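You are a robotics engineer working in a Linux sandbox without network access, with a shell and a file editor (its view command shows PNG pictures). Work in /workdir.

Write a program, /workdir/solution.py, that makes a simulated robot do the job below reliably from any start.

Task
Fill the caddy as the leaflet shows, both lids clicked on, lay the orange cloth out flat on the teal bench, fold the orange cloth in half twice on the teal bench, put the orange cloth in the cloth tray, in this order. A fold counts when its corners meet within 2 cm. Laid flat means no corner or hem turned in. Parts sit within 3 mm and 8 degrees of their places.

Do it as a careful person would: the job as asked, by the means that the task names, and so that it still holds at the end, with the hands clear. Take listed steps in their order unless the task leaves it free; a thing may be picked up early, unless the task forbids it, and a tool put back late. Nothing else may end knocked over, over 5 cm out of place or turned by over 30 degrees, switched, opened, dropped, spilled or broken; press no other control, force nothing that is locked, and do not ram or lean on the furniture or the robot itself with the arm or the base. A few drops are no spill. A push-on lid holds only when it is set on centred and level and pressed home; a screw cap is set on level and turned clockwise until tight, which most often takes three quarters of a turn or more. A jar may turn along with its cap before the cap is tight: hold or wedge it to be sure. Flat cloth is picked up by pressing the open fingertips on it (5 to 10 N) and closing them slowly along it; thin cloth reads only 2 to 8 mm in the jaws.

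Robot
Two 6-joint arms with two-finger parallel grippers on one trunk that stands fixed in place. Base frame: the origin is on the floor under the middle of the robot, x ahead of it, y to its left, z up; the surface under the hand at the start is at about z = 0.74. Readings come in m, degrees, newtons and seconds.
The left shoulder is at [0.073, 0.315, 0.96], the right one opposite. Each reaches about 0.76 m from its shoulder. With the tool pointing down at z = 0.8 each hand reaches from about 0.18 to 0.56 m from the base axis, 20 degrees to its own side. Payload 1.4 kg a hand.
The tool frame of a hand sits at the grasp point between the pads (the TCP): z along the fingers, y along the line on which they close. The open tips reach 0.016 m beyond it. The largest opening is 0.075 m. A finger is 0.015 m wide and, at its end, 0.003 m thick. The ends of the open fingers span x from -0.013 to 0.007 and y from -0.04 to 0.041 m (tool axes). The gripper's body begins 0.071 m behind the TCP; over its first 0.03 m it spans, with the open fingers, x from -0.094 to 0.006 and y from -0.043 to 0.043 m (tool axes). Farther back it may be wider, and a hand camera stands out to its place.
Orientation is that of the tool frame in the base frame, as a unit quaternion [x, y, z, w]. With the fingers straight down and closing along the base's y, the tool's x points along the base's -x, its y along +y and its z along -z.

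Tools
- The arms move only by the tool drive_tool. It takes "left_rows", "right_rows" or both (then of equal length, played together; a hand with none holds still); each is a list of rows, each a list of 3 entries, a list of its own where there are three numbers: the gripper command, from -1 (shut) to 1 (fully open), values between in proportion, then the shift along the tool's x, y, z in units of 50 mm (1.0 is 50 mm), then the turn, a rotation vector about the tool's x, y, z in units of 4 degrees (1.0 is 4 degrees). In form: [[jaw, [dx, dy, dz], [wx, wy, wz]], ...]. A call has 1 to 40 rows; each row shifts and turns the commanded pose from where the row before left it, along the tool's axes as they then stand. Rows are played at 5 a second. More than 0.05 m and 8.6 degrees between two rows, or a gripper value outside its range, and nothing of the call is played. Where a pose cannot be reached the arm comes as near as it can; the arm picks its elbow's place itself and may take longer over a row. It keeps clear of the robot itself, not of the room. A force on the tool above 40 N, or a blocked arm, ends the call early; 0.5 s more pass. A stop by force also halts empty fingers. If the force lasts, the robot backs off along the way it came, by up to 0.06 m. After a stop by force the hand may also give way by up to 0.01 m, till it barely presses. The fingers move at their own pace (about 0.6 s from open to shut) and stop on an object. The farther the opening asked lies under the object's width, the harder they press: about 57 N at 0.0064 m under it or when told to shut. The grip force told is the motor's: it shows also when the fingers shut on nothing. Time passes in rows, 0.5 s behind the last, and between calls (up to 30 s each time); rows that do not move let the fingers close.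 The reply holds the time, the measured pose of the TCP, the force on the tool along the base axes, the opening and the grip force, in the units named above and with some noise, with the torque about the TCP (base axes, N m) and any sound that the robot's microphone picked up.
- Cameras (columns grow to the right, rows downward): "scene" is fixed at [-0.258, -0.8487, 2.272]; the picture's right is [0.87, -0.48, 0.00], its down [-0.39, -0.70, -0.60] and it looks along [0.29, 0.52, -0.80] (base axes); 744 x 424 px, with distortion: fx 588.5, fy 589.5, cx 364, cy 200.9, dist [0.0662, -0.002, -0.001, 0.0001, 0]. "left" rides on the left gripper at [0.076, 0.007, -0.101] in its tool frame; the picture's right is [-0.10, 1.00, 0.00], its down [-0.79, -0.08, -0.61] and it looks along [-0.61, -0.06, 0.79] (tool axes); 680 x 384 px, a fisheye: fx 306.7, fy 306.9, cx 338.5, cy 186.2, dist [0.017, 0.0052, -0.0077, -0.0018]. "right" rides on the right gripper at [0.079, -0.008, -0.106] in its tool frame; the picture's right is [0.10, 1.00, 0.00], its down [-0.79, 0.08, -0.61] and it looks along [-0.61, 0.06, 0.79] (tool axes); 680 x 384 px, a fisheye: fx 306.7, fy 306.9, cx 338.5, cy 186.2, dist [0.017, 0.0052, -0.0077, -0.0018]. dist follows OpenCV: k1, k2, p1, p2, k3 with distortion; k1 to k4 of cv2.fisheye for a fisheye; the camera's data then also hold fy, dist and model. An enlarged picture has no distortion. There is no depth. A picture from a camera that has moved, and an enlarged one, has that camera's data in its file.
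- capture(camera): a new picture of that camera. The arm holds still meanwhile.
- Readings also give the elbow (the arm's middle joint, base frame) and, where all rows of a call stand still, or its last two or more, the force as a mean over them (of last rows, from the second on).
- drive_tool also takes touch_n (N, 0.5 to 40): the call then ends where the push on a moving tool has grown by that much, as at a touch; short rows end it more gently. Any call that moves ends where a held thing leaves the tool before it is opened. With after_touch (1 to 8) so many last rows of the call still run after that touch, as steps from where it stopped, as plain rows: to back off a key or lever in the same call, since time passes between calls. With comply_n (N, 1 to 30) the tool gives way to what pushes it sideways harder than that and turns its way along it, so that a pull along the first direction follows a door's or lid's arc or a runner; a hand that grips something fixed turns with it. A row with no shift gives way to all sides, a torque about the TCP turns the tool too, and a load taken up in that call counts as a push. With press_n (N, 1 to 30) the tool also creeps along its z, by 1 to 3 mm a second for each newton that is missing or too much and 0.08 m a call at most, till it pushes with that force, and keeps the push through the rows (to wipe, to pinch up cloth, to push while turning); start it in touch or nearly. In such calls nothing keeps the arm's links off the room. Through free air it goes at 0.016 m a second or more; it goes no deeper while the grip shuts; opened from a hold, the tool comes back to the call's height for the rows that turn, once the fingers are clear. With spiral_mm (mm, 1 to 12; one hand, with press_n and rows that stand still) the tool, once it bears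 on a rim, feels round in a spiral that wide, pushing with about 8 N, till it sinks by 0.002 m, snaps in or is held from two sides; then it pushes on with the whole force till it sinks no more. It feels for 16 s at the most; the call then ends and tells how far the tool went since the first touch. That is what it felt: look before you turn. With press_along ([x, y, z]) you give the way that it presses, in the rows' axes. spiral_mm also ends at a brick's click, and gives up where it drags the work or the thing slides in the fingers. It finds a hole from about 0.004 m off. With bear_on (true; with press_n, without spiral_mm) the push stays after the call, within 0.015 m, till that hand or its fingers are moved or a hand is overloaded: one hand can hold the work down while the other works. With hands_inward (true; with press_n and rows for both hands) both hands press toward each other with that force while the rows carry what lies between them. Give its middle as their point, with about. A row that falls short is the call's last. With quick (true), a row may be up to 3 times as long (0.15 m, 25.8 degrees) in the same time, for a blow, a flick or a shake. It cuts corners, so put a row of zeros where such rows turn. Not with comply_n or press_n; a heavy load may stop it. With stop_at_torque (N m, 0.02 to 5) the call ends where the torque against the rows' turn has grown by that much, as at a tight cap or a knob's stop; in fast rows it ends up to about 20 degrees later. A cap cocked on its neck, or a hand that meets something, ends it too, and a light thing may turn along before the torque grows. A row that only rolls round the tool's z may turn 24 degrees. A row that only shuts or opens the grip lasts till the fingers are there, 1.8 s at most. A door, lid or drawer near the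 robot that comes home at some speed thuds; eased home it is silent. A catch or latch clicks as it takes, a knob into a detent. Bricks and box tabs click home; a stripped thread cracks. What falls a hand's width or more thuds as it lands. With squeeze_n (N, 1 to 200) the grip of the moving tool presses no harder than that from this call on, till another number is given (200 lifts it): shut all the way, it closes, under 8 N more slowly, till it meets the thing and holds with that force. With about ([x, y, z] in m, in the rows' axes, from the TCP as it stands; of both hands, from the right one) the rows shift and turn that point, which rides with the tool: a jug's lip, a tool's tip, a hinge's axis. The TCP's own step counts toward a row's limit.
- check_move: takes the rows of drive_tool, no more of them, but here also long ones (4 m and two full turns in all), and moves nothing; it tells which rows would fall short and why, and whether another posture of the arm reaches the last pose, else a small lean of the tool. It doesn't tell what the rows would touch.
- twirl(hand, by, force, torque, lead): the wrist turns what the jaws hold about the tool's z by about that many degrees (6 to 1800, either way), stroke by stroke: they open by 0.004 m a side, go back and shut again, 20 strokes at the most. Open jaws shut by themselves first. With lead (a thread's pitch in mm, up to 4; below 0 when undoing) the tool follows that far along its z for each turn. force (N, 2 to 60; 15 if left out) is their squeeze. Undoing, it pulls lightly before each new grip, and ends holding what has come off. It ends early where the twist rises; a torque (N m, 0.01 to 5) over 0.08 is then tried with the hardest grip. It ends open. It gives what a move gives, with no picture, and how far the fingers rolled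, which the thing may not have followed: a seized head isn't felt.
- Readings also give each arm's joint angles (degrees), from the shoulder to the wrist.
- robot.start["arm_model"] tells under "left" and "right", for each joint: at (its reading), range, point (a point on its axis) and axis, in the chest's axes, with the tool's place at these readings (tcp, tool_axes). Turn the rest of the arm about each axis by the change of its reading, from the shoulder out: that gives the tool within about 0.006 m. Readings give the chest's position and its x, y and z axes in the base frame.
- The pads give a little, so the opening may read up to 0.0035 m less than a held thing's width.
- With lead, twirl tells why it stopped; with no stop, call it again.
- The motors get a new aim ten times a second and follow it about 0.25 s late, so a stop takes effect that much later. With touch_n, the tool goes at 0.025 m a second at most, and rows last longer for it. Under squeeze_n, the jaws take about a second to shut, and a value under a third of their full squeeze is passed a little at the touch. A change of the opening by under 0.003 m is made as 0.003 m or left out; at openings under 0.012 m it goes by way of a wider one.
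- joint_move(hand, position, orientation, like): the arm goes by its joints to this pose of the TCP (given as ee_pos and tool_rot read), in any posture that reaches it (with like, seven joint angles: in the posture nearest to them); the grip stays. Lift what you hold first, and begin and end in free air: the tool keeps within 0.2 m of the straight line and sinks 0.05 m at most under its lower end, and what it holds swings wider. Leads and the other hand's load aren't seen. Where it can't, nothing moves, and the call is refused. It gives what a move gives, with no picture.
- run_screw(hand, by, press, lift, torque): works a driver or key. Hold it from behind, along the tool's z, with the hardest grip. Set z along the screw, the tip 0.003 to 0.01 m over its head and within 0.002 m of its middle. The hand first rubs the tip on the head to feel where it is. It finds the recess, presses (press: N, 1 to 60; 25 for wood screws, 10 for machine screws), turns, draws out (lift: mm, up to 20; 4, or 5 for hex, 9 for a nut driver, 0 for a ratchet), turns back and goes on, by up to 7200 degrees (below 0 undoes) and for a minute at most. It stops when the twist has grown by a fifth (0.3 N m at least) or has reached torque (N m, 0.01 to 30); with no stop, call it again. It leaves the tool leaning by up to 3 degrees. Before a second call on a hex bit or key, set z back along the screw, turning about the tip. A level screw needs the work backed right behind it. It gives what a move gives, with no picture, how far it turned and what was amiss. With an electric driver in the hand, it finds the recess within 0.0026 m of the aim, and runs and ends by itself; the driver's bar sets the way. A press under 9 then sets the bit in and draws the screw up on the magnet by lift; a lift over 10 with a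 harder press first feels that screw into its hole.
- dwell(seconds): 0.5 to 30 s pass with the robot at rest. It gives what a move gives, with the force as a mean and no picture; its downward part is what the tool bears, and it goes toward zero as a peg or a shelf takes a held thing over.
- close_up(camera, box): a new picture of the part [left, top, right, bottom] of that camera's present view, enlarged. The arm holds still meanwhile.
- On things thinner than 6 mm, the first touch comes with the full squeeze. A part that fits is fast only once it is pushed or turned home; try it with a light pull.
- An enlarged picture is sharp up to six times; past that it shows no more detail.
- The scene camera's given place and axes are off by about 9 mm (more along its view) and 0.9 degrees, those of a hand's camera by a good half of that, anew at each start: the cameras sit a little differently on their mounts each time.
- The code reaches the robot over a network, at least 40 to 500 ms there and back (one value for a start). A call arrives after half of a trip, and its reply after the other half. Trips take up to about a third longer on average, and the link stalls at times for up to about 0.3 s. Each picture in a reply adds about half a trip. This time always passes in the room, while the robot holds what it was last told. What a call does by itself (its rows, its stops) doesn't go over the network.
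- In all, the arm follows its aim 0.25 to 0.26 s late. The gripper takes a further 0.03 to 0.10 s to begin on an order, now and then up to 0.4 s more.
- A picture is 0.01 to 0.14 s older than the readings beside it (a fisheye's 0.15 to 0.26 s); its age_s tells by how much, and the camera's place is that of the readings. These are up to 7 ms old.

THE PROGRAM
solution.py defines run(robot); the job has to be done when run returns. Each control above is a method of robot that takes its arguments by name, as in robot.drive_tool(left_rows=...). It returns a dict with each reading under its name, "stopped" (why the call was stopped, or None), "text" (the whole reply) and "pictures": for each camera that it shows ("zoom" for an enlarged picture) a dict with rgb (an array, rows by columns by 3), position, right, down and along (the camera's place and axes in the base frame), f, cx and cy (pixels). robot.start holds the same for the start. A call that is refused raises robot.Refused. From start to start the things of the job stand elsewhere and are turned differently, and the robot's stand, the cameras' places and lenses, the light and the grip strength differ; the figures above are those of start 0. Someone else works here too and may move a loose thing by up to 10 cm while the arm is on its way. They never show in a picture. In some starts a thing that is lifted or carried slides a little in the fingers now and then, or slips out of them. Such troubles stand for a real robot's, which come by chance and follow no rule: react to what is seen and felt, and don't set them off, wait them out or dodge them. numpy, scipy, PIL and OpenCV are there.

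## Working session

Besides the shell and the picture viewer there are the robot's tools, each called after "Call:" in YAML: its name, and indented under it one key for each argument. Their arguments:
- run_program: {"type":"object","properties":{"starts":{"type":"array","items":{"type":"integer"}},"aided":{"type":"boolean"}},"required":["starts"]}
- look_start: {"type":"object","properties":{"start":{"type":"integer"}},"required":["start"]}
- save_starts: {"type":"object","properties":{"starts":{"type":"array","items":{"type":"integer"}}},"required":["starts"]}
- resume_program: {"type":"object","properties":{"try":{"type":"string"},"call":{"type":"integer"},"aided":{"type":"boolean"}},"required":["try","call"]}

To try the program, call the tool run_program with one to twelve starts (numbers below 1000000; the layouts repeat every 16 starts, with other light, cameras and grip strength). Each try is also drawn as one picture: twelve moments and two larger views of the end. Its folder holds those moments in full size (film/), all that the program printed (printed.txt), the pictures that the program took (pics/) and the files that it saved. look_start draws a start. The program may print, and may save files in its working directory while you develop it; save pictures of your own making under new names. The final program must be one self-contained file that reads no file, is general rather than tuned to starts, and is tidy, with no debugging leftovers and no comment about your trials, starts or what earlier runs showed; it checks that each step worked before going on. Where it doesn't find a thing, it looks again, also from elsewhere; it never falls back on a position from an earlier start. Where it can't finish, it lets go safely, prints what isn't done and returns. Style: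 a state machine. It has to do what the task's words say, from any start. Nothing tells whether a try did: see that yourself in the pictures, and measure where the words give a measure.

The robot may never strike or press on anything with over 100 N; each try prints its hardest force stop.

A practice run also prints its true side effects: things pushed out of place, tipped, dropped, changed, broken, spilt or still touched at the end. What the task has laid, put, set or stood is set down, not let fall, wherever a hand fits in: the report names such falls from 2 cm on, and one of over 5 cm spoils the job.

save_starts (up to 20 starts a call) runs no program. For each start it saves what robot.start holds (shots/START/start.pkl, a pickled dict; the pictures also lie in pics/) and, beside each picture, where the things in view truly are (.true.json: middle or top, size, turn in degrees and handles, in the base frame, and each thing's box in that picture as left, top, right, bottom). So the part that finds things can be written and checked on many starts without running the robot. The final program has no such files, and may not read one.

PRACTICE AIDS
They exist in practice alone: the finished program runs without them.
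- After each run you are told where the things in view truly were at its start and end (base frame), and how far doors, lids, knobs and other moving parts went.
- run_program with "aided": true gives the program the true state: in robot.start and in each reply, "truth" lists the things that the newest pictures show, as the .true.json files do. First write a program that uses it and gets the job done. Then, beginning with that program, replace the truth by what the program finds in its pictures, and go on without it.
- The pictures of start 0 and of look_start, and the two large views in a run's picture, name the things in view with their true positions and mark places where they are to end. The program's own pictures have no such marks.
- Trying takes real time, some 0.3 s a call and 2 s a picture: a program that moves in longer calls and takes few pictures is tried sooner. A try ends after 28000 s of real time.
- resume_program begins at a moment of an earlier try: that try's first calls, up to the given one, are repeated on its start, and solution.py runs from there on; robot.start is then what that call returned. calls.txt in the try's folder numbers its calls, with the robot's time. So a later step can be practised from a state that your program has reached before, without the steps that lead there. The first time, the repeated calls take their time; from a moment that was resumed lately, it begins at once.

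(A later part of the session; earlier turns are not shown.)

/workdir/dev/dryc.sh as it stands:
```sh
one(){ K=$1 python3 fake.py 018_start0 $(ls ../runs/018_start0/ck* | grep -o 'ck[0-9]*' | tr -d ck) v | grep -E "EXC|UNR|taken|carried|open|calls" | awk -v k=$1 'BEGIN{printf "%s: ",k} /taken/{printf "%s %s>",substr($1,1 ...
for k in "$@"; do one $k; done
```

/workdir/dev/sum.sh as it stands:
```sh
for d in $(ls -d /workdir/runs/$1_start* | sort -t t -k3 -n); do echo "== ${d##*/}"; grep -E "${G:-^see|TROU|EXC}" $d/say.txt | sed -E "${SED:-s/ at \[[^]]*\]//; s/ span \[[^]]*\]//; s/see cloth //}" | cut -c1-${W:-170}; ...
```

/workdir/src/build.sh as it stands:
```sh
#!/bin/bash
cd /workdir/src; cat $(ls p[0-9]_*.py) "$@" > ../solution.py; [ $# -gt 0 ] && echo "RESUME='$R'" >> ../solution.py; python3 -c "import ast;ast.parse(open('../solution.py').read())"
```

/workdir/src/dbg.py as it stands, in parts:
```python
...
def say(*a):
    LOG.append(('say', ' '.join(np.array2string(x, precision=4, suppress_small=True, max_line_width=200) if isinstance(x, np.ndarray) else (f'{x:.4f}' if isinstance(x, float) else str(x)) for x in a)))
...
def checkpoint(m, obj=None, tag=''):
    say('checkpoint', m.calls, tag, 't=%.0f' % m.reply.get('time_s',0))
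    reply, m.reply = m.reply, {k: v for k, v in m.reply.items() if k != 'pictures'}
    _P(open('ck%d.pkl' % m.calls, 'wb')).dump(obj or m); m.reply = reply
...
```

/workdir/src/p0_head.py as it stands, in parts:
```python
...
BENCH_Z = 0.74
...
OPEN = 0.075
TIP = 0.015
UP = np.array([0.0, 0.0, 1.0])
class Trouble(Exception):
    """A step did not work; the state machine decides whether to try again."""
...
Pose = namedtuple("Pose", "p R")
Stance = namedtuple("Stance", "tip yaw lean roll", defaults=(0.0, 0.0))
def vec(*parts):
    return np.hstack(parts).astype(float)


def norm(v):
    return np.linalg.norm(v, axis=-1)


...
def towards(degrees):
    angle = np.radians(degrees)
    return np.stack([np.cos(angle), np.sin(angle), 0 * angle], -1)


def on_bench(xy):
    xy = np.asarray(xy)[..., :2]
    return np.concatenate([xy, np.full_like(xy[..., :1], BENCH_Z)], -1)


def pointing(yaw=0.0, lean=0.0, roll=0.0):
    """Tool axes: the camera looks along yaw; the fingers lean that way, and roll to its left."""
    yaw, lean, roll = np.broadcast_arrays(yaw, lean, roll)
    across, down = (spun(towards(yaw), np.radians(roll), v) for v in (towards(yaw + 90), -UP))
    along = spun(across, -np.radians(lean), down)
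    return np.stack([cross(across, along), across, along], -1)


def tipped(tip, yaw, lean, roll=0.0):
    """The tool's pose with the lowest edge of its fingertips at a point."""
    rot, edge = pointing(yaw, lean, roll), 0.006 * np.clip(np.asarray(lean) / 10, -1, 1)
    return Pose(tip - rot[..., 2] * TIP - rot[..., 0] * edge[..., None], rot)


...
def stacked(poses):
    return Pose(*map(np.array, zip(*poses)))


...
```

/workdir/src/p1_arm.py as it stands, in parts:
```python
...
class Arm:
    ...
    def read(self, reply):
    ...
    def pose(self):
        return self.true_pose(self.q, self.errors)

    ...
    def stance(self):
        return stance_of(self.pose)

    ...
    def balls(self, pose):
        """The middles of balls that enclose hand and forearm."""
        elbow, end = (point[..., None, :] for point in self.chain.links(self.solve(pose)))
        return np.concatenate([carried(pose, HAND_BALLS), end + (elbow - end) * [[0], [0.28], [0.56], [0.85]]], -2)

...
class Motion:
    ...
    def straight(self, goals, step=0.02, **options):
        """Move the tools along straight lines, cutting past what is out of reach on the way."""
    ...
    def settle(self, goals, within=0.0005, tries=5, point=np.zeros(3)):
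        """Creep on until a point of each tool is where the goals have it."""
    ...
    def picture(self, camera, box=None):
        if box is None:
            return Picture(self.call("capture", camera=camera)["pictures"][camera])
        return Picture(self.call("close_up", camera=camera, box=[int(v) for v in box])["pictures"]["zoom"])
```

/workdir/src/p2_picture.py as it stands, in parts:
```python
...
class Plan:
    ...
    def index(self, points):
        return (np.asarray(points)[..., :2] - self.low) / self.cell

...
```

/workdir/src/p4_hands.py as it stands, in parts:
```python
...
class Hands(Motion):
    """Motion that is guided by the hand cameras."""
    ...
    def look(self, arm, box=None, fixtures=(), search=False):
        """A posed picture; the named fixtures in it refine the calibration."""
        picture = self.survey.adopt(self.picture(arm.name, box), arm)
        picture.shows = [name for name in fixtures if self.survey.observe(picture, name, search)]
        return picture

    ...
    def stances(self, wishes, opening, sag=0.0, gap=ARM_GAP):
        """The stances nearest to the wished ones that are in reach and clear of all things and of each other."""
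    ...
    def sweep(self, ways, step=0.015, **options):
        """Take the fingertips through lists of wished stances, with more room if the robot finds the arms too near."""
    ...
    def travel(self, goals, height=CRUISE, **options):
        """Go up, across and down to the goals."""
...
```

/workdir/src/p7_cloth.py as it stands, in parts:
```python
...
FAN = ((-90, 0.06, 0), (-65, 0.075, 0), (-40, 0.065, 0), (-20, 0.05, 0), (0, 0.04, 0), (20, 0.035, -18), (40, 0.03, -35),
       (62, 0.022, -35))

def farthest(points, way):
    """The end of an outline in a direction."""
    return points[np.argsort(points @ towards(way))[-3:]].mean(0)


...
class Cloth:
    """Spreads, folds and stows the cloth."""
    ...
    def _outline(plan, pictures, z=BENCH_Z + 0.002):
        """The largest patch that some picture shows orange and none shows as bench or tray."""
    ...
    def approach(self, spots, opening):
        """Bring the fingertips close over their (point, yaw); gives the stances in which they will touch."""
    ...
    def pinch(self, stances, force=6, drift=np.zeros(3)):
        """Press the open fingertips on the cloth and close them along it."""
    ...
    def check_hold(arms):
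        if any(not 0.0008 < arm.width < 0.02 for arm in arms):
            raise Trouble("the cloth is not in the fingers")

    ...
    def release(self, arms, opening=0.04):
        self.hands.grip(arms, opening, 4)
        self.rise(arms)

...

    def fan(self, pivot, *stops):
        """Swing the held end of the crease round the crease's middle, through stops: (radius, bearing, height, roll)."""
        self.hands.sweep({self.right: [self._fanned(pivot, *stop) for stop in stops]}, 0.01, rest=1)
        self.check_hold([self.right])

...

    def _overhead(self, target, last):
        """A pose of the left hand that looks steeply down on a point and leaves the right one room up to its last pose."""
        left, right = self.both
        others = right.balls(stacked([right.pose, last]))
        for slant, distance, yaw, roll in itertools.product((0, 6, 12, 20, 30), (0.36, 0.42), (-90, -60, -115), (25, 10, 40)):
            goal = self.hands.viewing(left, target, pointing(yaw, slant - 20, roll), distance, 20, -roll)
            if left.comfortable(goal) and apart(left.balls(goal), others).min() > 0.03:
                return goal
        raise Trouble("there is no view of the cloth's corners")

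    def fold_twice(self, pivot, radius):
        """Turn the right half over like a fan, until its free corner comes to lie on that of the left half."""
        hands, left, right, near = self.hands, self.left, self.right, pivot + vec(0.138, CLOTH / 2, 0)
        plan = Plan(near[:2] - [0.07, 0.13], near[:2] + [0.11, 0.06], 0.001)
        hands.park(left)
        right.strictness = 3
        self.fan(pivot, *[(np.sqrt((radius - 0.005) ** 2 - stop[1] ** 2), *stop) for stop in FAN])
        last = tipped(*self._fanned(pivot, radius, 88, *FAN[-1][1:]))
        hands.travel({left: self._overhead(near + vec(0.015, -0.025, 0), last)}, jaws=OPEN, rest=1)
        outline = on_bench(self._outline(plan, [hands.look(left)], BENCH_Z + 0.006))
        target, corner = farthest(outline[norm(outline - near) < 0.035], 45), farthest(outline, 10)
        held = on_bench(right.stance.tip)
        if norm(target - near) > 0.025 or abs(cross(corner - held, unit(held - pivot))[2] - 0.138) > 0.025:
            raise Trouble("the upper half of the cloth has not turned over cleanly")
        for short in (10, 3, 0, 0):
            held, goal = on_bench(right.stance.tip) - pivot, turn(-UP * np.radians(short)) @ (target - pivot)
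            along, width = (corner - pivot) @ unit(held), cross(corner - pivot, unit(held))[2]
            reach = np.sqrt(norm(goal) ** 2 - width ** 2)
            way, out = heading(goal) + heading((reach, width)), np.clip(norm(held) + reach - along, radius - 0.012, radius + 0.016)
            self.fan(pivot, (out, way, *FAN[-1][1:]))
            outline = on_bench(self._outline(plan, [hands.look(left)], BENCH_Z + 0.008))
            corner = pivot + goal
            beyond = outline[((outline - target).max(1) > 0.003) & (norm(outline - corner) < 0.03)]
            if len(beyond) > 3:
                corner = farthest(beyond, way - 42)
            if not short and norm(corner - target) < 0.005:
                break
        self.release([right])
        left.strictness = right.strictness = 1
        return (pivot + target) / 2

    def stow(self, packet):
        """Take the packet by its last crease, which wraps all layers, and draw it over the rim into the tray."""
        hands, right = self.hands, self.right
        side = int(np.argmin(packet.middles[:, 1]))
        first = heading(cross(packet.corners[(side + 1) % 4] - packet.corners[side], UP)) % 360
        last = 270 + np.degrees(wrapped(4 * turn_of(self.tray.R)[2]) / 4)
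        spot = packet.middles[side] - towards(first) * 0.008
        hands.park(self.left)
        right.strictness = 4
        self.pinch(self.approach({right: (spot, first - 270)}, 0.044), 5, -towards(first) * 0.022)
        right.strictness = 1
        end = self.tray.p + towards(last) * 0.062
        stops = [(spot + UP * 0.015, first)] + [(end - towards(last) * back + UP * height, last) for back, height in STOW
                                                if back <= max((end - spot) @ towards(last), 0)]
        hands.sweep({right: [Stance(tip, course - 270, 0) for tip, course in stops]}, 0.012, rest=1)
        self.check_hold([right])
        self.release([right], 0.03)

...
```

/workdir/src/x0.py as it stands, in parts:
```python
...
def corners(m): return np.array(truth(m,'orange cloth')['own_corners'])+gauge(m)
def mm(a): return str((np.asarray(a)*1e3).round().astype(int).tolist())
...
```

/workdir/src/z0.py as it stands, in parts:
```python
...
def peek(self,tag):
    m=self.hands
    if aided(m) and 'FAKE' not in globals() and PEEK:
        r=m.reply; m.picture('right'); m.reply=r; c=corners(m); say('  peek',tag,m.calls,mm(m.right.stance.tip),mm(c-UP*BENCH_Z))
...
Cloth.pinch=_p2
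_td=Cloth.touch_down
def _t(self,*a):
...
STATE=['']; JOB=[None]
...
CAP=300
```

View /workdir/v/a.png

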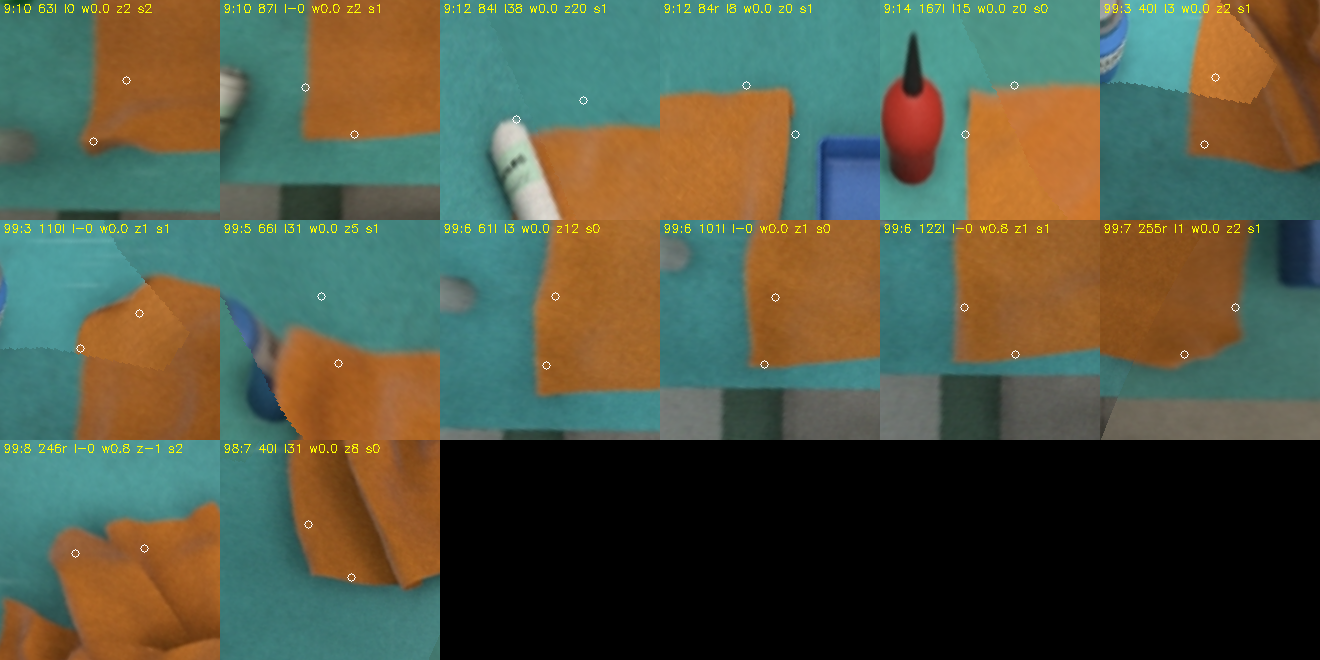

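```bash
cd /workdir/src; python3 - <<'E'
s=open('p7_cloth.py').read()
a=s.index("    def fan(self"); b=s.index("    def _overhead(self")
s=s[:a]+'''    def lead(self, held):
        """Move the held end of the crease exactly to a place just over the lower half."""
        hands, right = self.hands, self.right
        goal = tipped(*hands.stances({right: Stance(held, 82, 0, FAN[-1][2])}, 0.0)[right])
        hands.straight({right: goal}, 0.008, rest=1)
        hands.settle({right: goal}, 0.0015, 3, vec(0, 0, TIP))
        self.check_hold([right])

'''+s[b:]
s=s.replace('''    def _overhead(self, target, last):
        """A pose of the left hand that looks steeply down on a point and leaves the right one room up to its last pose."""
        left, right = self.both
        others = right.balls(stacked([right.pose, last]))
''','''    def _overhead(self, target):
        """A pose of the left hand that looks steeply down on a point and leaves the right one room to go on."""
        left, right = self.both
        others = right.balls(stacked([right.pose, tipped(*right.stance._replace(tip=right.stance.tip + [-0.06, 0.03, 0], yaw=82))]))
''')
a=s.index("        right.strictness = 3\n"); b=s.index("        self.release([right])\n")
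s=s[:a]+'''        right.strictness = 3
        hands.sweep({right: [Stance(pivot + towards(way) * np.sqrt((radius - 0.005) ** 2 - height ** 2) + UP * height, way, 0, roll)
                             for way, height, roll in FAN]}, 0.01, rest=1)
        self.check_hold([right])
        hands.travel({left: self._overhead(near + vec(0.015, -0.025, 0))}, jaws=OPEN, rest=1)
        outline = on_bench(self._outline(plan, [hands.look(left)], BENCH_Z + 0.006))
        under = farthest(outline[norm(outline - near) < 0.035], 45)
        if norm(under - near) > 0.025:
            raise Trouble("the first fold is askew")
        self.lead(pivot + towards(78) * radius + UP * FAN[-1][1])
        for short in (0.011, 0.0):
            outline = on_bench(self._outline(plan, [hands.look(left)], BENCH_Z + 0.007))
            beyond = outline[outline[:, 0] > under[0] + 0.004]
            if not len(beyond):
                break
            miss = under + vec(short, 0.003 - 0.8 * short, 0) - farthest(beyond, 40)
            if norm(miss) > 0.04 + 3 * short:
                raise Trouble("the upper half of the cloth has not turned over cleanly")
            held = on_bench(right.stance.tip) + vec(miss[0], miss[1] + 0.8 * miss[0], FAN[-1][1])
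            self.lead(vec(held[0], pivot[1] + np.clip(held[1] - pivot[1], radius - 0.02, radius + 0.016), held[2]))
'''+s[b:]
s=s.replace("return (pivot + target) / 2","return (pivot + under) / 2")
s=s.replace("(62, 0.022, -35))","(62, 0.024, -35))")
s=s.replace('''        self.pinch(self.approach({right: (spot, first - 270)}, 0.044), 5, -towards(first) * 0.022)
''','''        stance = self.approach({right: (spot, first - 270)}, 0.044)[right]
        self.pinch({right: stance._replace(tip=stance.tip + UP * 0.0015, roll=-4)}, 5, -towards(first) * 0.028)
''')
open('p7_cloth.py','w').write(s)
s=open('z0.py').read()
s=s.replace("_td=Cloth.touch_down","""_ld=Cloth.lead
def _l(self,h):
    _ld(self,h)
    if self.hands.calls and 0: peek(self,'led')
Cloth.lead=_l
_td=Cloth.touch_down""")
open('z0.py','w').write(s)
E
cat > z2.py <<'E'

_sw=Hands.sweep
def _sweep(self,ways,*a,**k):
    way=ways.get(self.right,[])
    if STATE[0]=='fold_again' and len(way)==len(FAN) or STATE[0]=='fold_once' and len(way)==4:
        for i in range(len(way)):
            _sw(self,{arm:w[i:i+1] for arm,w in ways.items()},*a,**k); r=self.reply
            if STATE[0]=='fold_again':
                P=JOB[0].crease[0]; self.picture('left'); say('  flip',self.calls,mm(self.right.stance.tip-P),mm(corners(self)-P))
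            else: self.picture('right'); say('  lay',self.calls,mm(self.right.stance.tip),mm(corners(self)))
            self.reply=r
    else: _sw(self,ways,*a,**k)
Hands.sweep=_sweep
_park=Hands.park
def _pk2(self,*arms):
    if STATE[0]=='fold_again':
        P=JOB[0].crease[0]; self.travel({self.left:Pose(P+vec(.03,.24,.13),pointing(-70,35))},0.88,jaws=OPEN)
    else: _park(self,*arms)
Hands.park=_pk2
E
R=099_start8/ck126 ./build.sh dbg.py x0.py z0.py z2.py
```

```text
(no output)
```

Call:
resume_program:
  try: "099_start8"
  call: 126
  aided: true

```text
start 8: the program ran to its end; ended at 528 s after 87 calls; force stops 0; side effects: none; picture: runs/100_start8/film.png
truly, at the start (base frame, m): blue pump dispenser middle [0.388, 0.235, 0.777], turned -68.0 degrees; white swab tube middle [0.254, 0.307, 0.779], turned 134.0 degrees; yellow cleaner dropper middle [0.346, 0.366, 0.785], turned -122.0 degrees; red dust blower middle [0.467, 0.152, 0.79], turned 127.0 degrees; steel dispenser lid middle [0.299, 0.154, 0.747], turned 71.0 degrees; green tube lid middle [0.482, 0.479, 0.747], turned 112.0 degrees; orange cloth middle [0.379, -0.032, 0.758], its own corners [[0.409, -0.001, 0.741], [0.431, -0.084, 0.74], [0.26, -0.059, 0.741], [0.309, 0.101, 0.743]], 31% lying open; teal bench top [0.49, 0.05, 0.74], turned -90.0 degrees; cloth tray top [0.385, -0.35, 0.744], turned -90.0 degrees; cleaning caddy middle [0.485, 0.31, 0.753], turned -90.0 degrees; cloth tray middle [0.385, -0.35, 0.752], turned -90.0 degrees; leaflet middle [0.674, 0.42, 0.873], turned -92.0 degrees
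truly, at the end (base frame, m): blue pump dispenser middle [0.388, 0.235, 0.777], turned -68.0 degrees; white swab tube middle [0.254, 0.307, 0.779], turned 134.0 degrees; yellow cleaner dropper middle [0.346, 0.366, 0.785], turned -122.0 degrees; red dust blower middle [0.467, 0.152, 0.79], turned 127.0 degrees; steel dispenser lid middle [0.299, 0.154, 0.747], turned 71.0 degrees; green tube lid middle [0.482, 0.479, 0.747], turned 112.0 degrees; orange cloth middle [0.389, -0.337, 0.748], its own corners [[0.464, -0.256, 0.745], [0.461, -0.261, 0.746], [0.462, -0.258, 0.757], [0.463, -0.292, 0.748]], 27% lying open; teal bench top [0.49, 0.05, 0.74], turned -90.0 degrees; cloth tray top [0.385, -0.35, 0.744], turned -90.0 degrees; cloth tray middle [0.385, -0.35, 0.752], turned -90.0 degrees; cleaning caddy middle [0.485, 0.31, 0.753], turned -90.0 degrees; leaflet middle [0.674, 0.42, 0.873], turned -92.0 degrees
The job is done.
```

```bash
cd /workdir/dev; cat > ss.sh <<'E'
G="${G:-^see (pack|tray)|TROU|EXC|checkpoint.*(fold_once)|CAP|far|seen|peek|flip|lay}" SED="s/ span \[[^]]*\]//; s/ t=.*//; s/ top / t/; s/ U0.... at \[[^]]*\]//; s/, /,/g; s/ cam \[[^]]*\]//; s/^ +//; s/seen [0-9]+ /seen /" W=170 bash sum.sh $1 | awk '/^seen/ {printf " %s", $0; next} {printf "\n%s", $0}'
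E
bash ss.sh 100 | head -32
```

```text
== 100_start8
checkpoint 126 fold_once
peek pinched 135 [435,-189,737] [[294,111,1],[571,104,1],[575,-207,1],[294,-204,1]]
lay 138 [545,-190,879] [[542,103,743],[531,66,745],[542,-201,745],[534,-195,750]]
lay 140 [485,-191,854] [[526,105,745],[517,78,741],[547,-205,741],[531,-196,752]]
lay 142 [371,-190,766] [[499,112,747],[506,100,741],[501,-208,751],[497,-204,750]]
lay 144 [336,-190,754] [[474,110,744],[476,101,742],[469,-209,752],[465,-206,751]]
flip 151 [0,-124,61] [[139,155,4],[140,146,2],[115,-165,1],[112,-161,1]]
flip 153 [48,-105,72] [[139,155,4],[140,146,2],[116,-164,5],[113,-160,6]]
flip 155 [92,-79,64] [[139,155,4],[140,146,2],[116,-164,5],[114,-160,5]]
flip 157 [120,-44,51] [[139,155,4],[140,146,2],[140,-146,11],[122,-148,15]]
flip 159 [131,0,42] [[139,155,4],[140,146,2],[167,-116,1],[137,-127,6]]
flip 161 [125,49,42] [[139,156,4],[140,146,2],[201,-51,1],[178,-69,2]]
flip 163 [101,84,26] [[139,156,4],[140,146,2],[211,15,1],[198,4,2]]
flip 167 [65,121,23] [[139,156,4],[140,146,2],[194,91,1],[185,77,2]]
far 172 held [65,123,25] 61/41/-35 [[139,156,4],[140,146,2],[193,93,1],[184,79,2]] seen [139,154]
far 177 held [32,142,27] 82/21/-35 [[139,156,2],[136,150,2],[164,146,1],[159,130,2]] seen [163,144]
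far 179 held [18,137,24] 82/20/-35 [[139,156,1],[136,150,2],[151,153,5],[147,137,5]] seen [152,150]
see packet 191 A0.26 len [155,152,150,159] open 0.27 t17 MAX 16 xy 16 [[0,4,1],[-3,-2,2],[2,6,4],[0,-10,5]]
peek down 200 [394,-36,740] [[475,109,1],[472,103,2],[477,111,4],[475,95,5]]
peek pinched 203 [393,-31,739] [[475,109,1],[472,103,2],[475,109,3],[474,89,5]]
peek laid 205 [390,-417,754] [[470,-257,5],[467,-262,6],[468,-259,18],[468,-293,8]]
see tray 212 A0.27 len [153,154,167,158] open 0.27 t34 MAX 36 xy 36 [[2,11,5],[-2,6,6],[-1,9,17],[1,-25,8]]
```

```bash
cd /workdir/src; sed -n '/def fold_twice/,/def stow/p' old7g.txt | cut -c1-200; sed -n '/def fold2/,$p' old7e.txt | cut -c1-260 | head -30; ls -d ../runs/0[89]* | tr '\n' ' ' | sed 's/..\/runs\///g' | cut -c1-600
```

```text
    def fold_twice(self, strip, way):
        """Carry the near end over to the far one. The hands turn as the end does, so that it comes to lie flat."""
        hands, left, right = self.hands, self.left, self.right
        near, far = (strip.corners[strip.corner(towards(way + angle))] for angle in (135, 45))
        way = heading(far - near)
        along, across = towards(way), towards(way + 90)
        left.strictness = 5
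        stance = self.approach({left: (near + towards(way - 45) * 0.016, way - 45)}, 0.06)[left]
        tip, inward = self.spot_corner(left, near, towards(way + 135))
        self.pinch({left: stance._replace(tip=tip + inward * 0.016 + UP * 0.001)})
        left.strictness = right.strictness = 2
        starts, width = on_bench([arm.stance.tip for arm in self.both]), self.line()[2]

        def arc(corner, *stops):
            ends = corner - across * [[0.002], [0.002 + width]] - along * [[0.043], [0.028]]
            hands.sweep({arm: [Stance(start + (end - start) * part + UP * height, way + first + spin * turned, 0)
                               for part, height, turned in stops]
                         for arm, start, end, first, spin in zip(self.both, starts, ends, (-45, 0), (-90, -130))},
                        0.01, rest=1)
            self.check_hold(self.both)

        far = far - along * 0.09
        arc(far, (0, 0.04, 0.2), (0, 0.13, 0.6), (0.25, 0.11, 0.8), (0.7, 0.045, 1))
        far = self.spot_corner(left, far, towards(way + 45))[0]
        arc(far, (1, 0.014, 1))
        self.release(self.both)
        return far, way

    def smooth(self, corner, way, inside):
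        """Sweep the fingertips outward just over the top layers, which turns a curled corner flat."""
        hands, along = self.hands, towards(way)
        start = corner - along * 0.065 - towards(way + 90) * inside + UP * 0.009
        stance = hands.stances({self.left: Stance(start, way - 90, 0)}, 0.0)[self.left]
        goal = {self.left: tipped(*stance)}
        hands.travel({self.left: shifted(tipped(*stance), UP * 0.03)}, 0.82, jaws=0.0)
        hands.straight(goal, 0.008, rest=1)
        hands.settle(goal, 0.001, 2)
        hands.sweep({self.left: [stance._replace(tip=start + along * ahead + UP * height)
                                 for ahead, height in ((0.08, 0), (0.09, 0.03))]}, 0.008)

    def stow(self, packet, way):
def fold2(m,C,s,inside,h,op,deep=.012):
    L,R=C.both; side=int(np.argmax(s.middles@towards(m.way+90))); a,b=s.corners[side],s.corners[(side+1)%4]; out=cross(unit(b-a),UP); way=heading(out)-90; along=towards(way); F=np.array([along,out]).T
    mid=(s.middles[(side+1)%4]+s.middles[(side+3)%4])/2; near=s.outline[np.abs((s.outline-mid)@along)<.02]; depth=(near-mid)@out
    edge,crease=mid+out*depth[depth>0].mean(),mid+out*depth[depth<0].mean(); rel(m,'start w%d'%(norm(edge-crease)*1e3),edge,way)
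    L.strictness=R.strictness=8
    st=C.approach({L:(edge-out*.012,way-90),R:(crease+out*inside,way+90)},.05)
    C.pinch({R:st[R]}); r=R.stance; m.grip([L],0.); m.sweep({L:[Stance(edge+UP*.07,way-90,20)],R:[r._replace(tip=r.tip+UP*h+out*.2*h,roll=0)]},.008,rest=1)
    if 'FAKE' in globals(): nose=edge-out*.035
    else:
        p=m.look(L); o=(on_bench(C._outline(Plan(edge[:2]-.2,edge[:2]+.2,.001),[p]))-edge)@F; ends=np.array([o[np.argmax(o@[k,1])] for k in (-1,1)]); a0=ends[:,0].mean()
        hem=np.array([o[np.abs(o[:,0]-a0-k*.05)<.006,1].max() for k in (-1,1)]); nose=edge+along*a0+out*hem.mean(); say(' ends',mm(ends),'hem',mm(hem)); rel(m,' lifted',edge,way)
    m.grip([L],op); l=m.stances({L:Stance(nose-out*deep+UP*.001,way-90,15)},op)[L]; C.touch_down({L:l},3); closeup(m,L,nose,150); C.pinch({L:l})
    say(' L',mm((L.stance.tip-edge)@F),'R',mm((R.stance.tip-edge)@F),'len',mm(C.line()[2])); rel(m,' pinched',edge,way)
    middle,hd,ln=C.line(); centre=vec(.41,middle[1],BENCH_Z); w2=way*.5; leans=[a.stance.lean for a in C.both]; att=lambda w,t:[[w-90,leans[0],t],[w+90,leans[1],-t]]; ln=max(ln,.132); middle=on_bench(middle)
    C.swing([(middle+UP*(h+.02),hd,att(hd-90,0)),(middle+UP*.19,hd,att(hd-90,12))],ln,.012); closeup(m,L,L.stance.tip-UP*.03,150); gaps(m,'hung',way)
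    C.swing([(centre+towards(w2)*(back-CLOTH/4)+UP*h,w2+90,att(w2,t)) for back,h,t in ((.2,.18,10),(.18,.145,10),(.13,.11,10),(.035,.03,5),(0,.015,0))],ln,.012); m.look(L); gaps(m,'laid',w2)
    C.release(C.both); m.way=w2; L.strictness=R.strictness=1; return centre
def work(robot):
    m=begin(robot); C=Cloth(m); k=nth(90)
    if 'FAKE' in globals(): m.maps={}; m.way=28.; rect(m,vec(.43,-.01,.74),.152,.076,28); m.strip=seen(m,C,C.site,'x'); m.truth={'orange cloth':{'own_corners':m.model,'top_z':0},'cleaning caddy':{'centre':[0,0]},'cloth tray':{'centre':[0,0]}}
    if not hasattr(m,'strip'): m.way=25.; c=fold1(m,C,m.flat,.004,m.way); m.strip=seen(m,C,c,'fold1'); checkpoint(m,tag='strip')
    c=fold2(m,C,m.strip,0.,*[(.07,.07),(.095,.075)][k])
    rect(m,c,.076,.076,m.way); m.packet=seen(m,C,c,'fold2'); gaps(m,'free',m.way); checkpoint(m,tag='packet')
080_start0 081_start0 082_start0 083_start0 084_start0 085_start0 086_start0 087_start0 088_start0 089_start0 090_start0 091_start0 092_start0 093_start0 094_start0 095_start0 096_start0 097_start1 097_start13 097_start2 097_start3 097_start4 097_start5 097_start6 097_start7 097_start8 097_start9 098_start0 098_start10 098_start11 098_start12 098_start15 098_start2 098_start4 098_start6 098_start7 098_start9 099_start1 099_start10 099_start12 099_start13 099_start14 099_start3 099_start5 099_start6 099_start7 099_start8 
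```

```bash
cd /workdir/src; ls -la; wc -l p*.py; cat build.sh; cat z0.py
```

```text
total 312
drwxr-xr-x 2 agent agent  4096 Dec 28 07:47 .
drwxr-xr-x 9 agent agent  4096 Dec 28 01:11 ..
-rwxr-xr-x 1 agent agent   193 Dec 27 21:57 build.sh
-rw-r--r-- 1 agent agent  2752 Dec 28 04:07 dbg.py
-rw-r--r-- 1 agent agent 10896 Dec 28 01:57 old7.txt
-rw-r--r-- 1 agent agent  7390 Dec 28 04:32 old7b.txt
-rw-r--r-- 1 agent agent  3252 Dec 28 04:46 old7c.txt
-rw-r--r-- 1 agent agent  3415 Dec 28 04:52 old7d.txt
-rw-r--r-- 1 agent agent  3721 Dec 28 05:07 old7e.txt
-rw-r--r-- 1 agent agent  2339 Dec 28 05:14 old7f.txt
-rw-r--r-- 1 agent agent 15484 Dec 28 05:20 old7g.txt
-rw-r--r-- 1 agent agent 15222 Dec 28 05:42 old7h.txt
-rw-r--r-- 1 agent agent 17147 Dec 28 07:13 old7i.txt
-rw-r--r-- 1 agent agent  3928 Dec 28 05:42 p0_head.py
-rw-r--r-- 1 agent agent 19762 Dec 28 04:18 p1_arm.py
-rw-r--r-- 1 agent agent  9555 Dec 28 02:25 p2_picture.py
-rw-r--r-- 1 agent agent 11948 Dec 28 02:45 p3_survey.py
-rw-r--r-- 1 agent agent 13465 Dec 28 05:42 p4_hands.py
-rw-r--r-- 1 agent agent 10321 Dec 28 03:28 p5_parts.py
-rw-r--r-- 1 agent agent 15179 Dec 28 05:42 p6_caddy.py
-rw-r--r-- 1 agent agent 18244 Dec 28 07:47 p7_cloth.py
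-rw-r--r-- 1 agent agent  6624 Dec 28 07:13 p8_job.py
-rw-r--r-- 1 agent agent  1182 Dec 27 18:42 t1.py
-rw-r--r-- 1 agent agent  1068 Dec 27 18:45 t2.py
-rw-r--r-- 1 agent agent  1283 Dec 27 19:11 t3.py
-rw-r--r-- 1 agent agent  2261 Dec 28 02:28 x0.py
-rw-r--r-- 1 agent agent   507 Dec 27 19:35 x1.py
-rw-r--r-- 1 agent agent  1018 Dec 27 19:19 x2.py
-rw-r--r-- 1 agent agent  9909 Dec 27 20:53 x3.py
-rw-r--r-- 1 agent agent  2176 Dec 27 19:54 x4.py
-rw-r--r-- 1 agent agent   365 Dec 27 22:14 x5.py
-rw-r--r-- 1 agent agent  1341 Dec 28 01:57 x6.py
-rw-r--r-- 1 agent agent  1738 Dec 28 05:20 x7.py
-rw-r--r-- 1 agent agent  3359 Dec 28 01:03 x8.py
-rw-r--r-- 1 agent agent  2853 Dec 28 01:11 x9.py
-rw-r--r-- 1 agent agent  1954 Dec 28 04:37 xc.py
-rw-r--r-- 1 agent agent  4500 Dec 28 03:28 y1.py
-rw-r--r-- 1 agent agent  5714 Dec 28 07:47 z0.py
-rw-r--r-- 1 agent agent   922 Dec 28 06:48 z1.py
-rw-r--r-- 1 agent agent   871 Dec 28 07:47 z2.py
   152 p0_head.py
   381 p1_arm.py
   194 p2_picture.py
   213 p3_survey.py
   228 p4_hands.py
   175 p5_parts.py
   277 p6_caddy.py
   325 p7_cloth.py
   166 p8_job.py
  2111 total
#!/bin/bash
cd /workdir/src; cat $(ls p[0-9]_*.py) "$@" > ../solution.py; [ $# -gt 0 ] && echo "RESUME='$R'" >> ../solution.py; python3 -c "import ast;ast.parse(open('../solution.py').read())"

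def nth(first):
    import glob
    return int(_os.environ.get('NTH',0)) if 'FAKE' in globals() else max(int(d.split('/')[-1][:3]) for d in glob.glob('/workdir/runs/[0-9][0-9][0-9]_*'))-first
def aided(m): return bool(getattr(m,'truth',None)) and 'orange cloth' in m.truth
def rect(p,hx,hy,yaw=0):
    q=p+np.array([[1,1,0],[-1,1,0],[-1,-1,0],[1,-1,0.]])*[hx,hy,0]@turn(UP*np.radians(yaw)).T
    return Shape(np.vstack([np.linspace(q[i-1],q[i],100) for i in range(4)])[:,:2])
_see=Cloth.see
def _s(self,target,arms=None):
    m=self.hands
    if 'FAKE' in globals():
        try: _see(self,target,arms)
        except Trouble as e:
            if 'not found' not in str(e) and 'not clear' not in str(e): raise
        return rect(target,*SCRIPT.pop(0))
    s=_see(self,target,arms); tag=STATE[0][8:]; txt=''; c=s.corners
    if aided(m):
        t=truth(m,'orange cloth'); c=corners(m); d=norm(c[:,None]-c[None]); e=norm((c[:,None]-c[None])[...,:2])
        txt='open %.2f top %d'%(t['lies_open'],t['top_z']*1e3-740)
        if tag!='cloth': txt+=' MAX %d xy %d %s'%(d.max()*1e3,e.max()*1e3,mm(c-c.mean(0)*[1,1,0]-UP*BENCH_Z))
    log('see',m.calls,tag,s.outline[:,:2],s.tips[:,:2],c)
    say('see',tag,m.calls,'A%.2f U%.3f'%(s.area/CLOTH**2,s.unevenness()),'at',mm(s.centre[:2]),'len',mm(s.lengths),'span',mm(s.spans),txt)
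    return s
Cloth.see=_s
_pinch=Cloth.pinch
def _p(self,st,*a,**k):
    try: _pinch(self,st,*a,**k)
    finally: say('  pinch',self.hands.calls,*['%s %.0f/%.0f/%.0f w%.1f %s'%(a.name[0],*a.stance[1:],a.width*1e3,mm(a.stance.tip)) for a,s in st.items()])
def peek(self,tag):
    m=self.hands
    if aided(m) and 'FAKE' not in globals() and PEEK:
        r=m.reply; m.picture('right'); m.reply=r; c=corners(m); say('  peek',tag,m.calls,mm(m.right.stance.tip),mm(c-UP*BENCH_Z))
PEEK=True
def _p2(self,st,*a,**k):
    _p(self,st,*a,**k)
    if STATE[0] in('stow_cloth','fold_once'): peek(self,'pinched')
Cloth.pinch=_p2
_ld=Cloth.lead
def _l(self,h):
    _ld(self,h)
    if self.hands.calls and 0: peek(self,'led')
Cloth.lead=_l
_td=Cloth.touch_down
def _t(self,*a):
    _td(self,*a)
    if STATE[0]=='stow_cloth': peek(self,'down')
Cloth.touch_down=_t
_rel=Cloth.release
def _r(self,arms,*a,**k):
    say('  drop',self.hands.calls,*['%s %.0f/%.0f/%.0f w%.1f %s'%(a.name[0],*a.stance[1:],a.width*1e3,mm(a.stance.tip)) for a in arms])
    if STATE[0]=='stow_cloth': peek(self,'laid')
    _rel(self,arms,*a,**k)
Cloth.release=_r
def rel(m,P):
    c=corners(m)-P; return mm(c)
_far=farthest
def farthest(points,way):
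    r=_far(points,way); m=JOB[0].hands
    if STATE[0]=='fold_again': say('     seen',m.calls,mm((r-JOB[0].crease[0])[:2]))
    return r
_ol=Cloth._outline
def _lo(plan,pictures,*a):
    m=JOB[0].hands
    if STATE[0]=='fold_again':
        P=JOB[0].crease[0]; say('  far',m.calls,'held',mm((m.right.stance.tip-P)),'%.0f/%.0f/%.0f'%m.right.stance[1:],'cam',mm(pictures[0].pose.p-P),rel(m,P) if aided(m) and 'FAKE' not in globals() else '')
    return _ol(plan,pictures,*a)
Cloth._outline=staticmethod(_lo)
if 'FAKE' in globals():
    def _fo(plan,pictures,z=0):
        if plan is ZONE: return _ol(plan,pictures)
        m=JOB[0].hands; P=JOB[0].crease[0]; h=on_bench(m.right.stance.tip); w=heading(h-P)
        say('  far',m.calls,'held',mm((m.right.stance.tip-P)),'%.0f/%.0f/%.0f'%m.right.stance[1:],'cam',mm(pictures[0].pose.p-P))
        return np.vstack([np.linspace(c,c-d,50) for c in ((h+towards(w)*.01+towards(w-90)*.136)[:2],(P+[.138,.152,0])[:2]) for d in ([.1,0],[0,.1])])
    Cloth._outline=staticmethod(_fo)
    SCRIPT=eval(_os.environ.get('S','[(.09,.11,10),(.12,.13,0),(.14,.08,0),(.12,.13,0),(.15,.12),(.15,.12),(.152,.152),(.076,.076),(.076,.076)]'))
STATE=['']; JOB=[None]
def wrap(name):
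    f=getattr(Job,name)
    def g(self):
        m=self.hands; STATE[0]=name; JOB[0]=self; self.next=name
        if name=='inspect_cloth' and getattr(self,'cloth_only',0): m.posts={n:Post(to_world(m.survey.pose_of('caddy'),vec(x,y,.006)),r,.1) for n,(x,y,r) in HOLES.items()}
        if getattr(m,'calls',0)>CAP and name!='finish': say('CAP'); return None
        if name in MARK and hasattr(m,'calls'): checkpoint(m,self,name)
        elif name not in QUIET: say('>',name,getattr(m,'calls',0),self.part or '')
        try: return f(self)
        except Exception as e:
            say('TROUBLE',name,m.calls,repr(e),[(x.name,x.lineno) for x in _tb.extract_tb(e.__traceback__)][2:] if not isinstance(e,Trouble) else _tb.extract_tb(e.__traceback__)[-2].name,m.reply['text'][:160] if m.reply.get('stopped') else ''); raise
    g.__name__=name; setattr(Job,name,g)
MARK=('choose_part','spread_cloth','drag_cloth','fold_once','fold_again','stow_cloth','inspect_tray'); QUIET=('inspect_cloth','inspect_packet')
def work(robot):
    for n in [n for n in vars(Job) if n[0]!='_' and n!='run']: wrap(n)
    if 'FAKE' in globals() or RESUME:
        if 'FAKE' in globals(): o=begin(robot)
        elif RESUME=='auto': o=restore('/workdir/runs/%s.pkl'%open('/workdir/next.txt').read().split()[nth(FIRST)])
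        else: o=restore('/workdir/runs/%s.pkl'%RESUME)
        if isinstance(o,Job): job=o
        else:
            job=Job(robot); job.hands=o; job.caddy=getattr(o,'job',None) or Caddy(o); job.cloth=Cloth(o); job.next='choose_part'
            if 'FAKE' in globals(): o.maps={}; o.truth={}
    else:
        job=Job(robot); job.hands.truth={t['name']:t for t in robot.start.get('truth',[]) if 'centre' in t}; job.next='calibrate'
    if ONLY=='cloth' and len(job.caddy.seated)<6: job.caddy.seated=list(PARTS); job.cloth_only=True
    if ONLY=='caddy': job.inspect_cloth=job.finish
    tweak(job)
    job.run(getattr(job,job.next))
def tweak(job): pass
ONLY='cloth'
CAP=300
```

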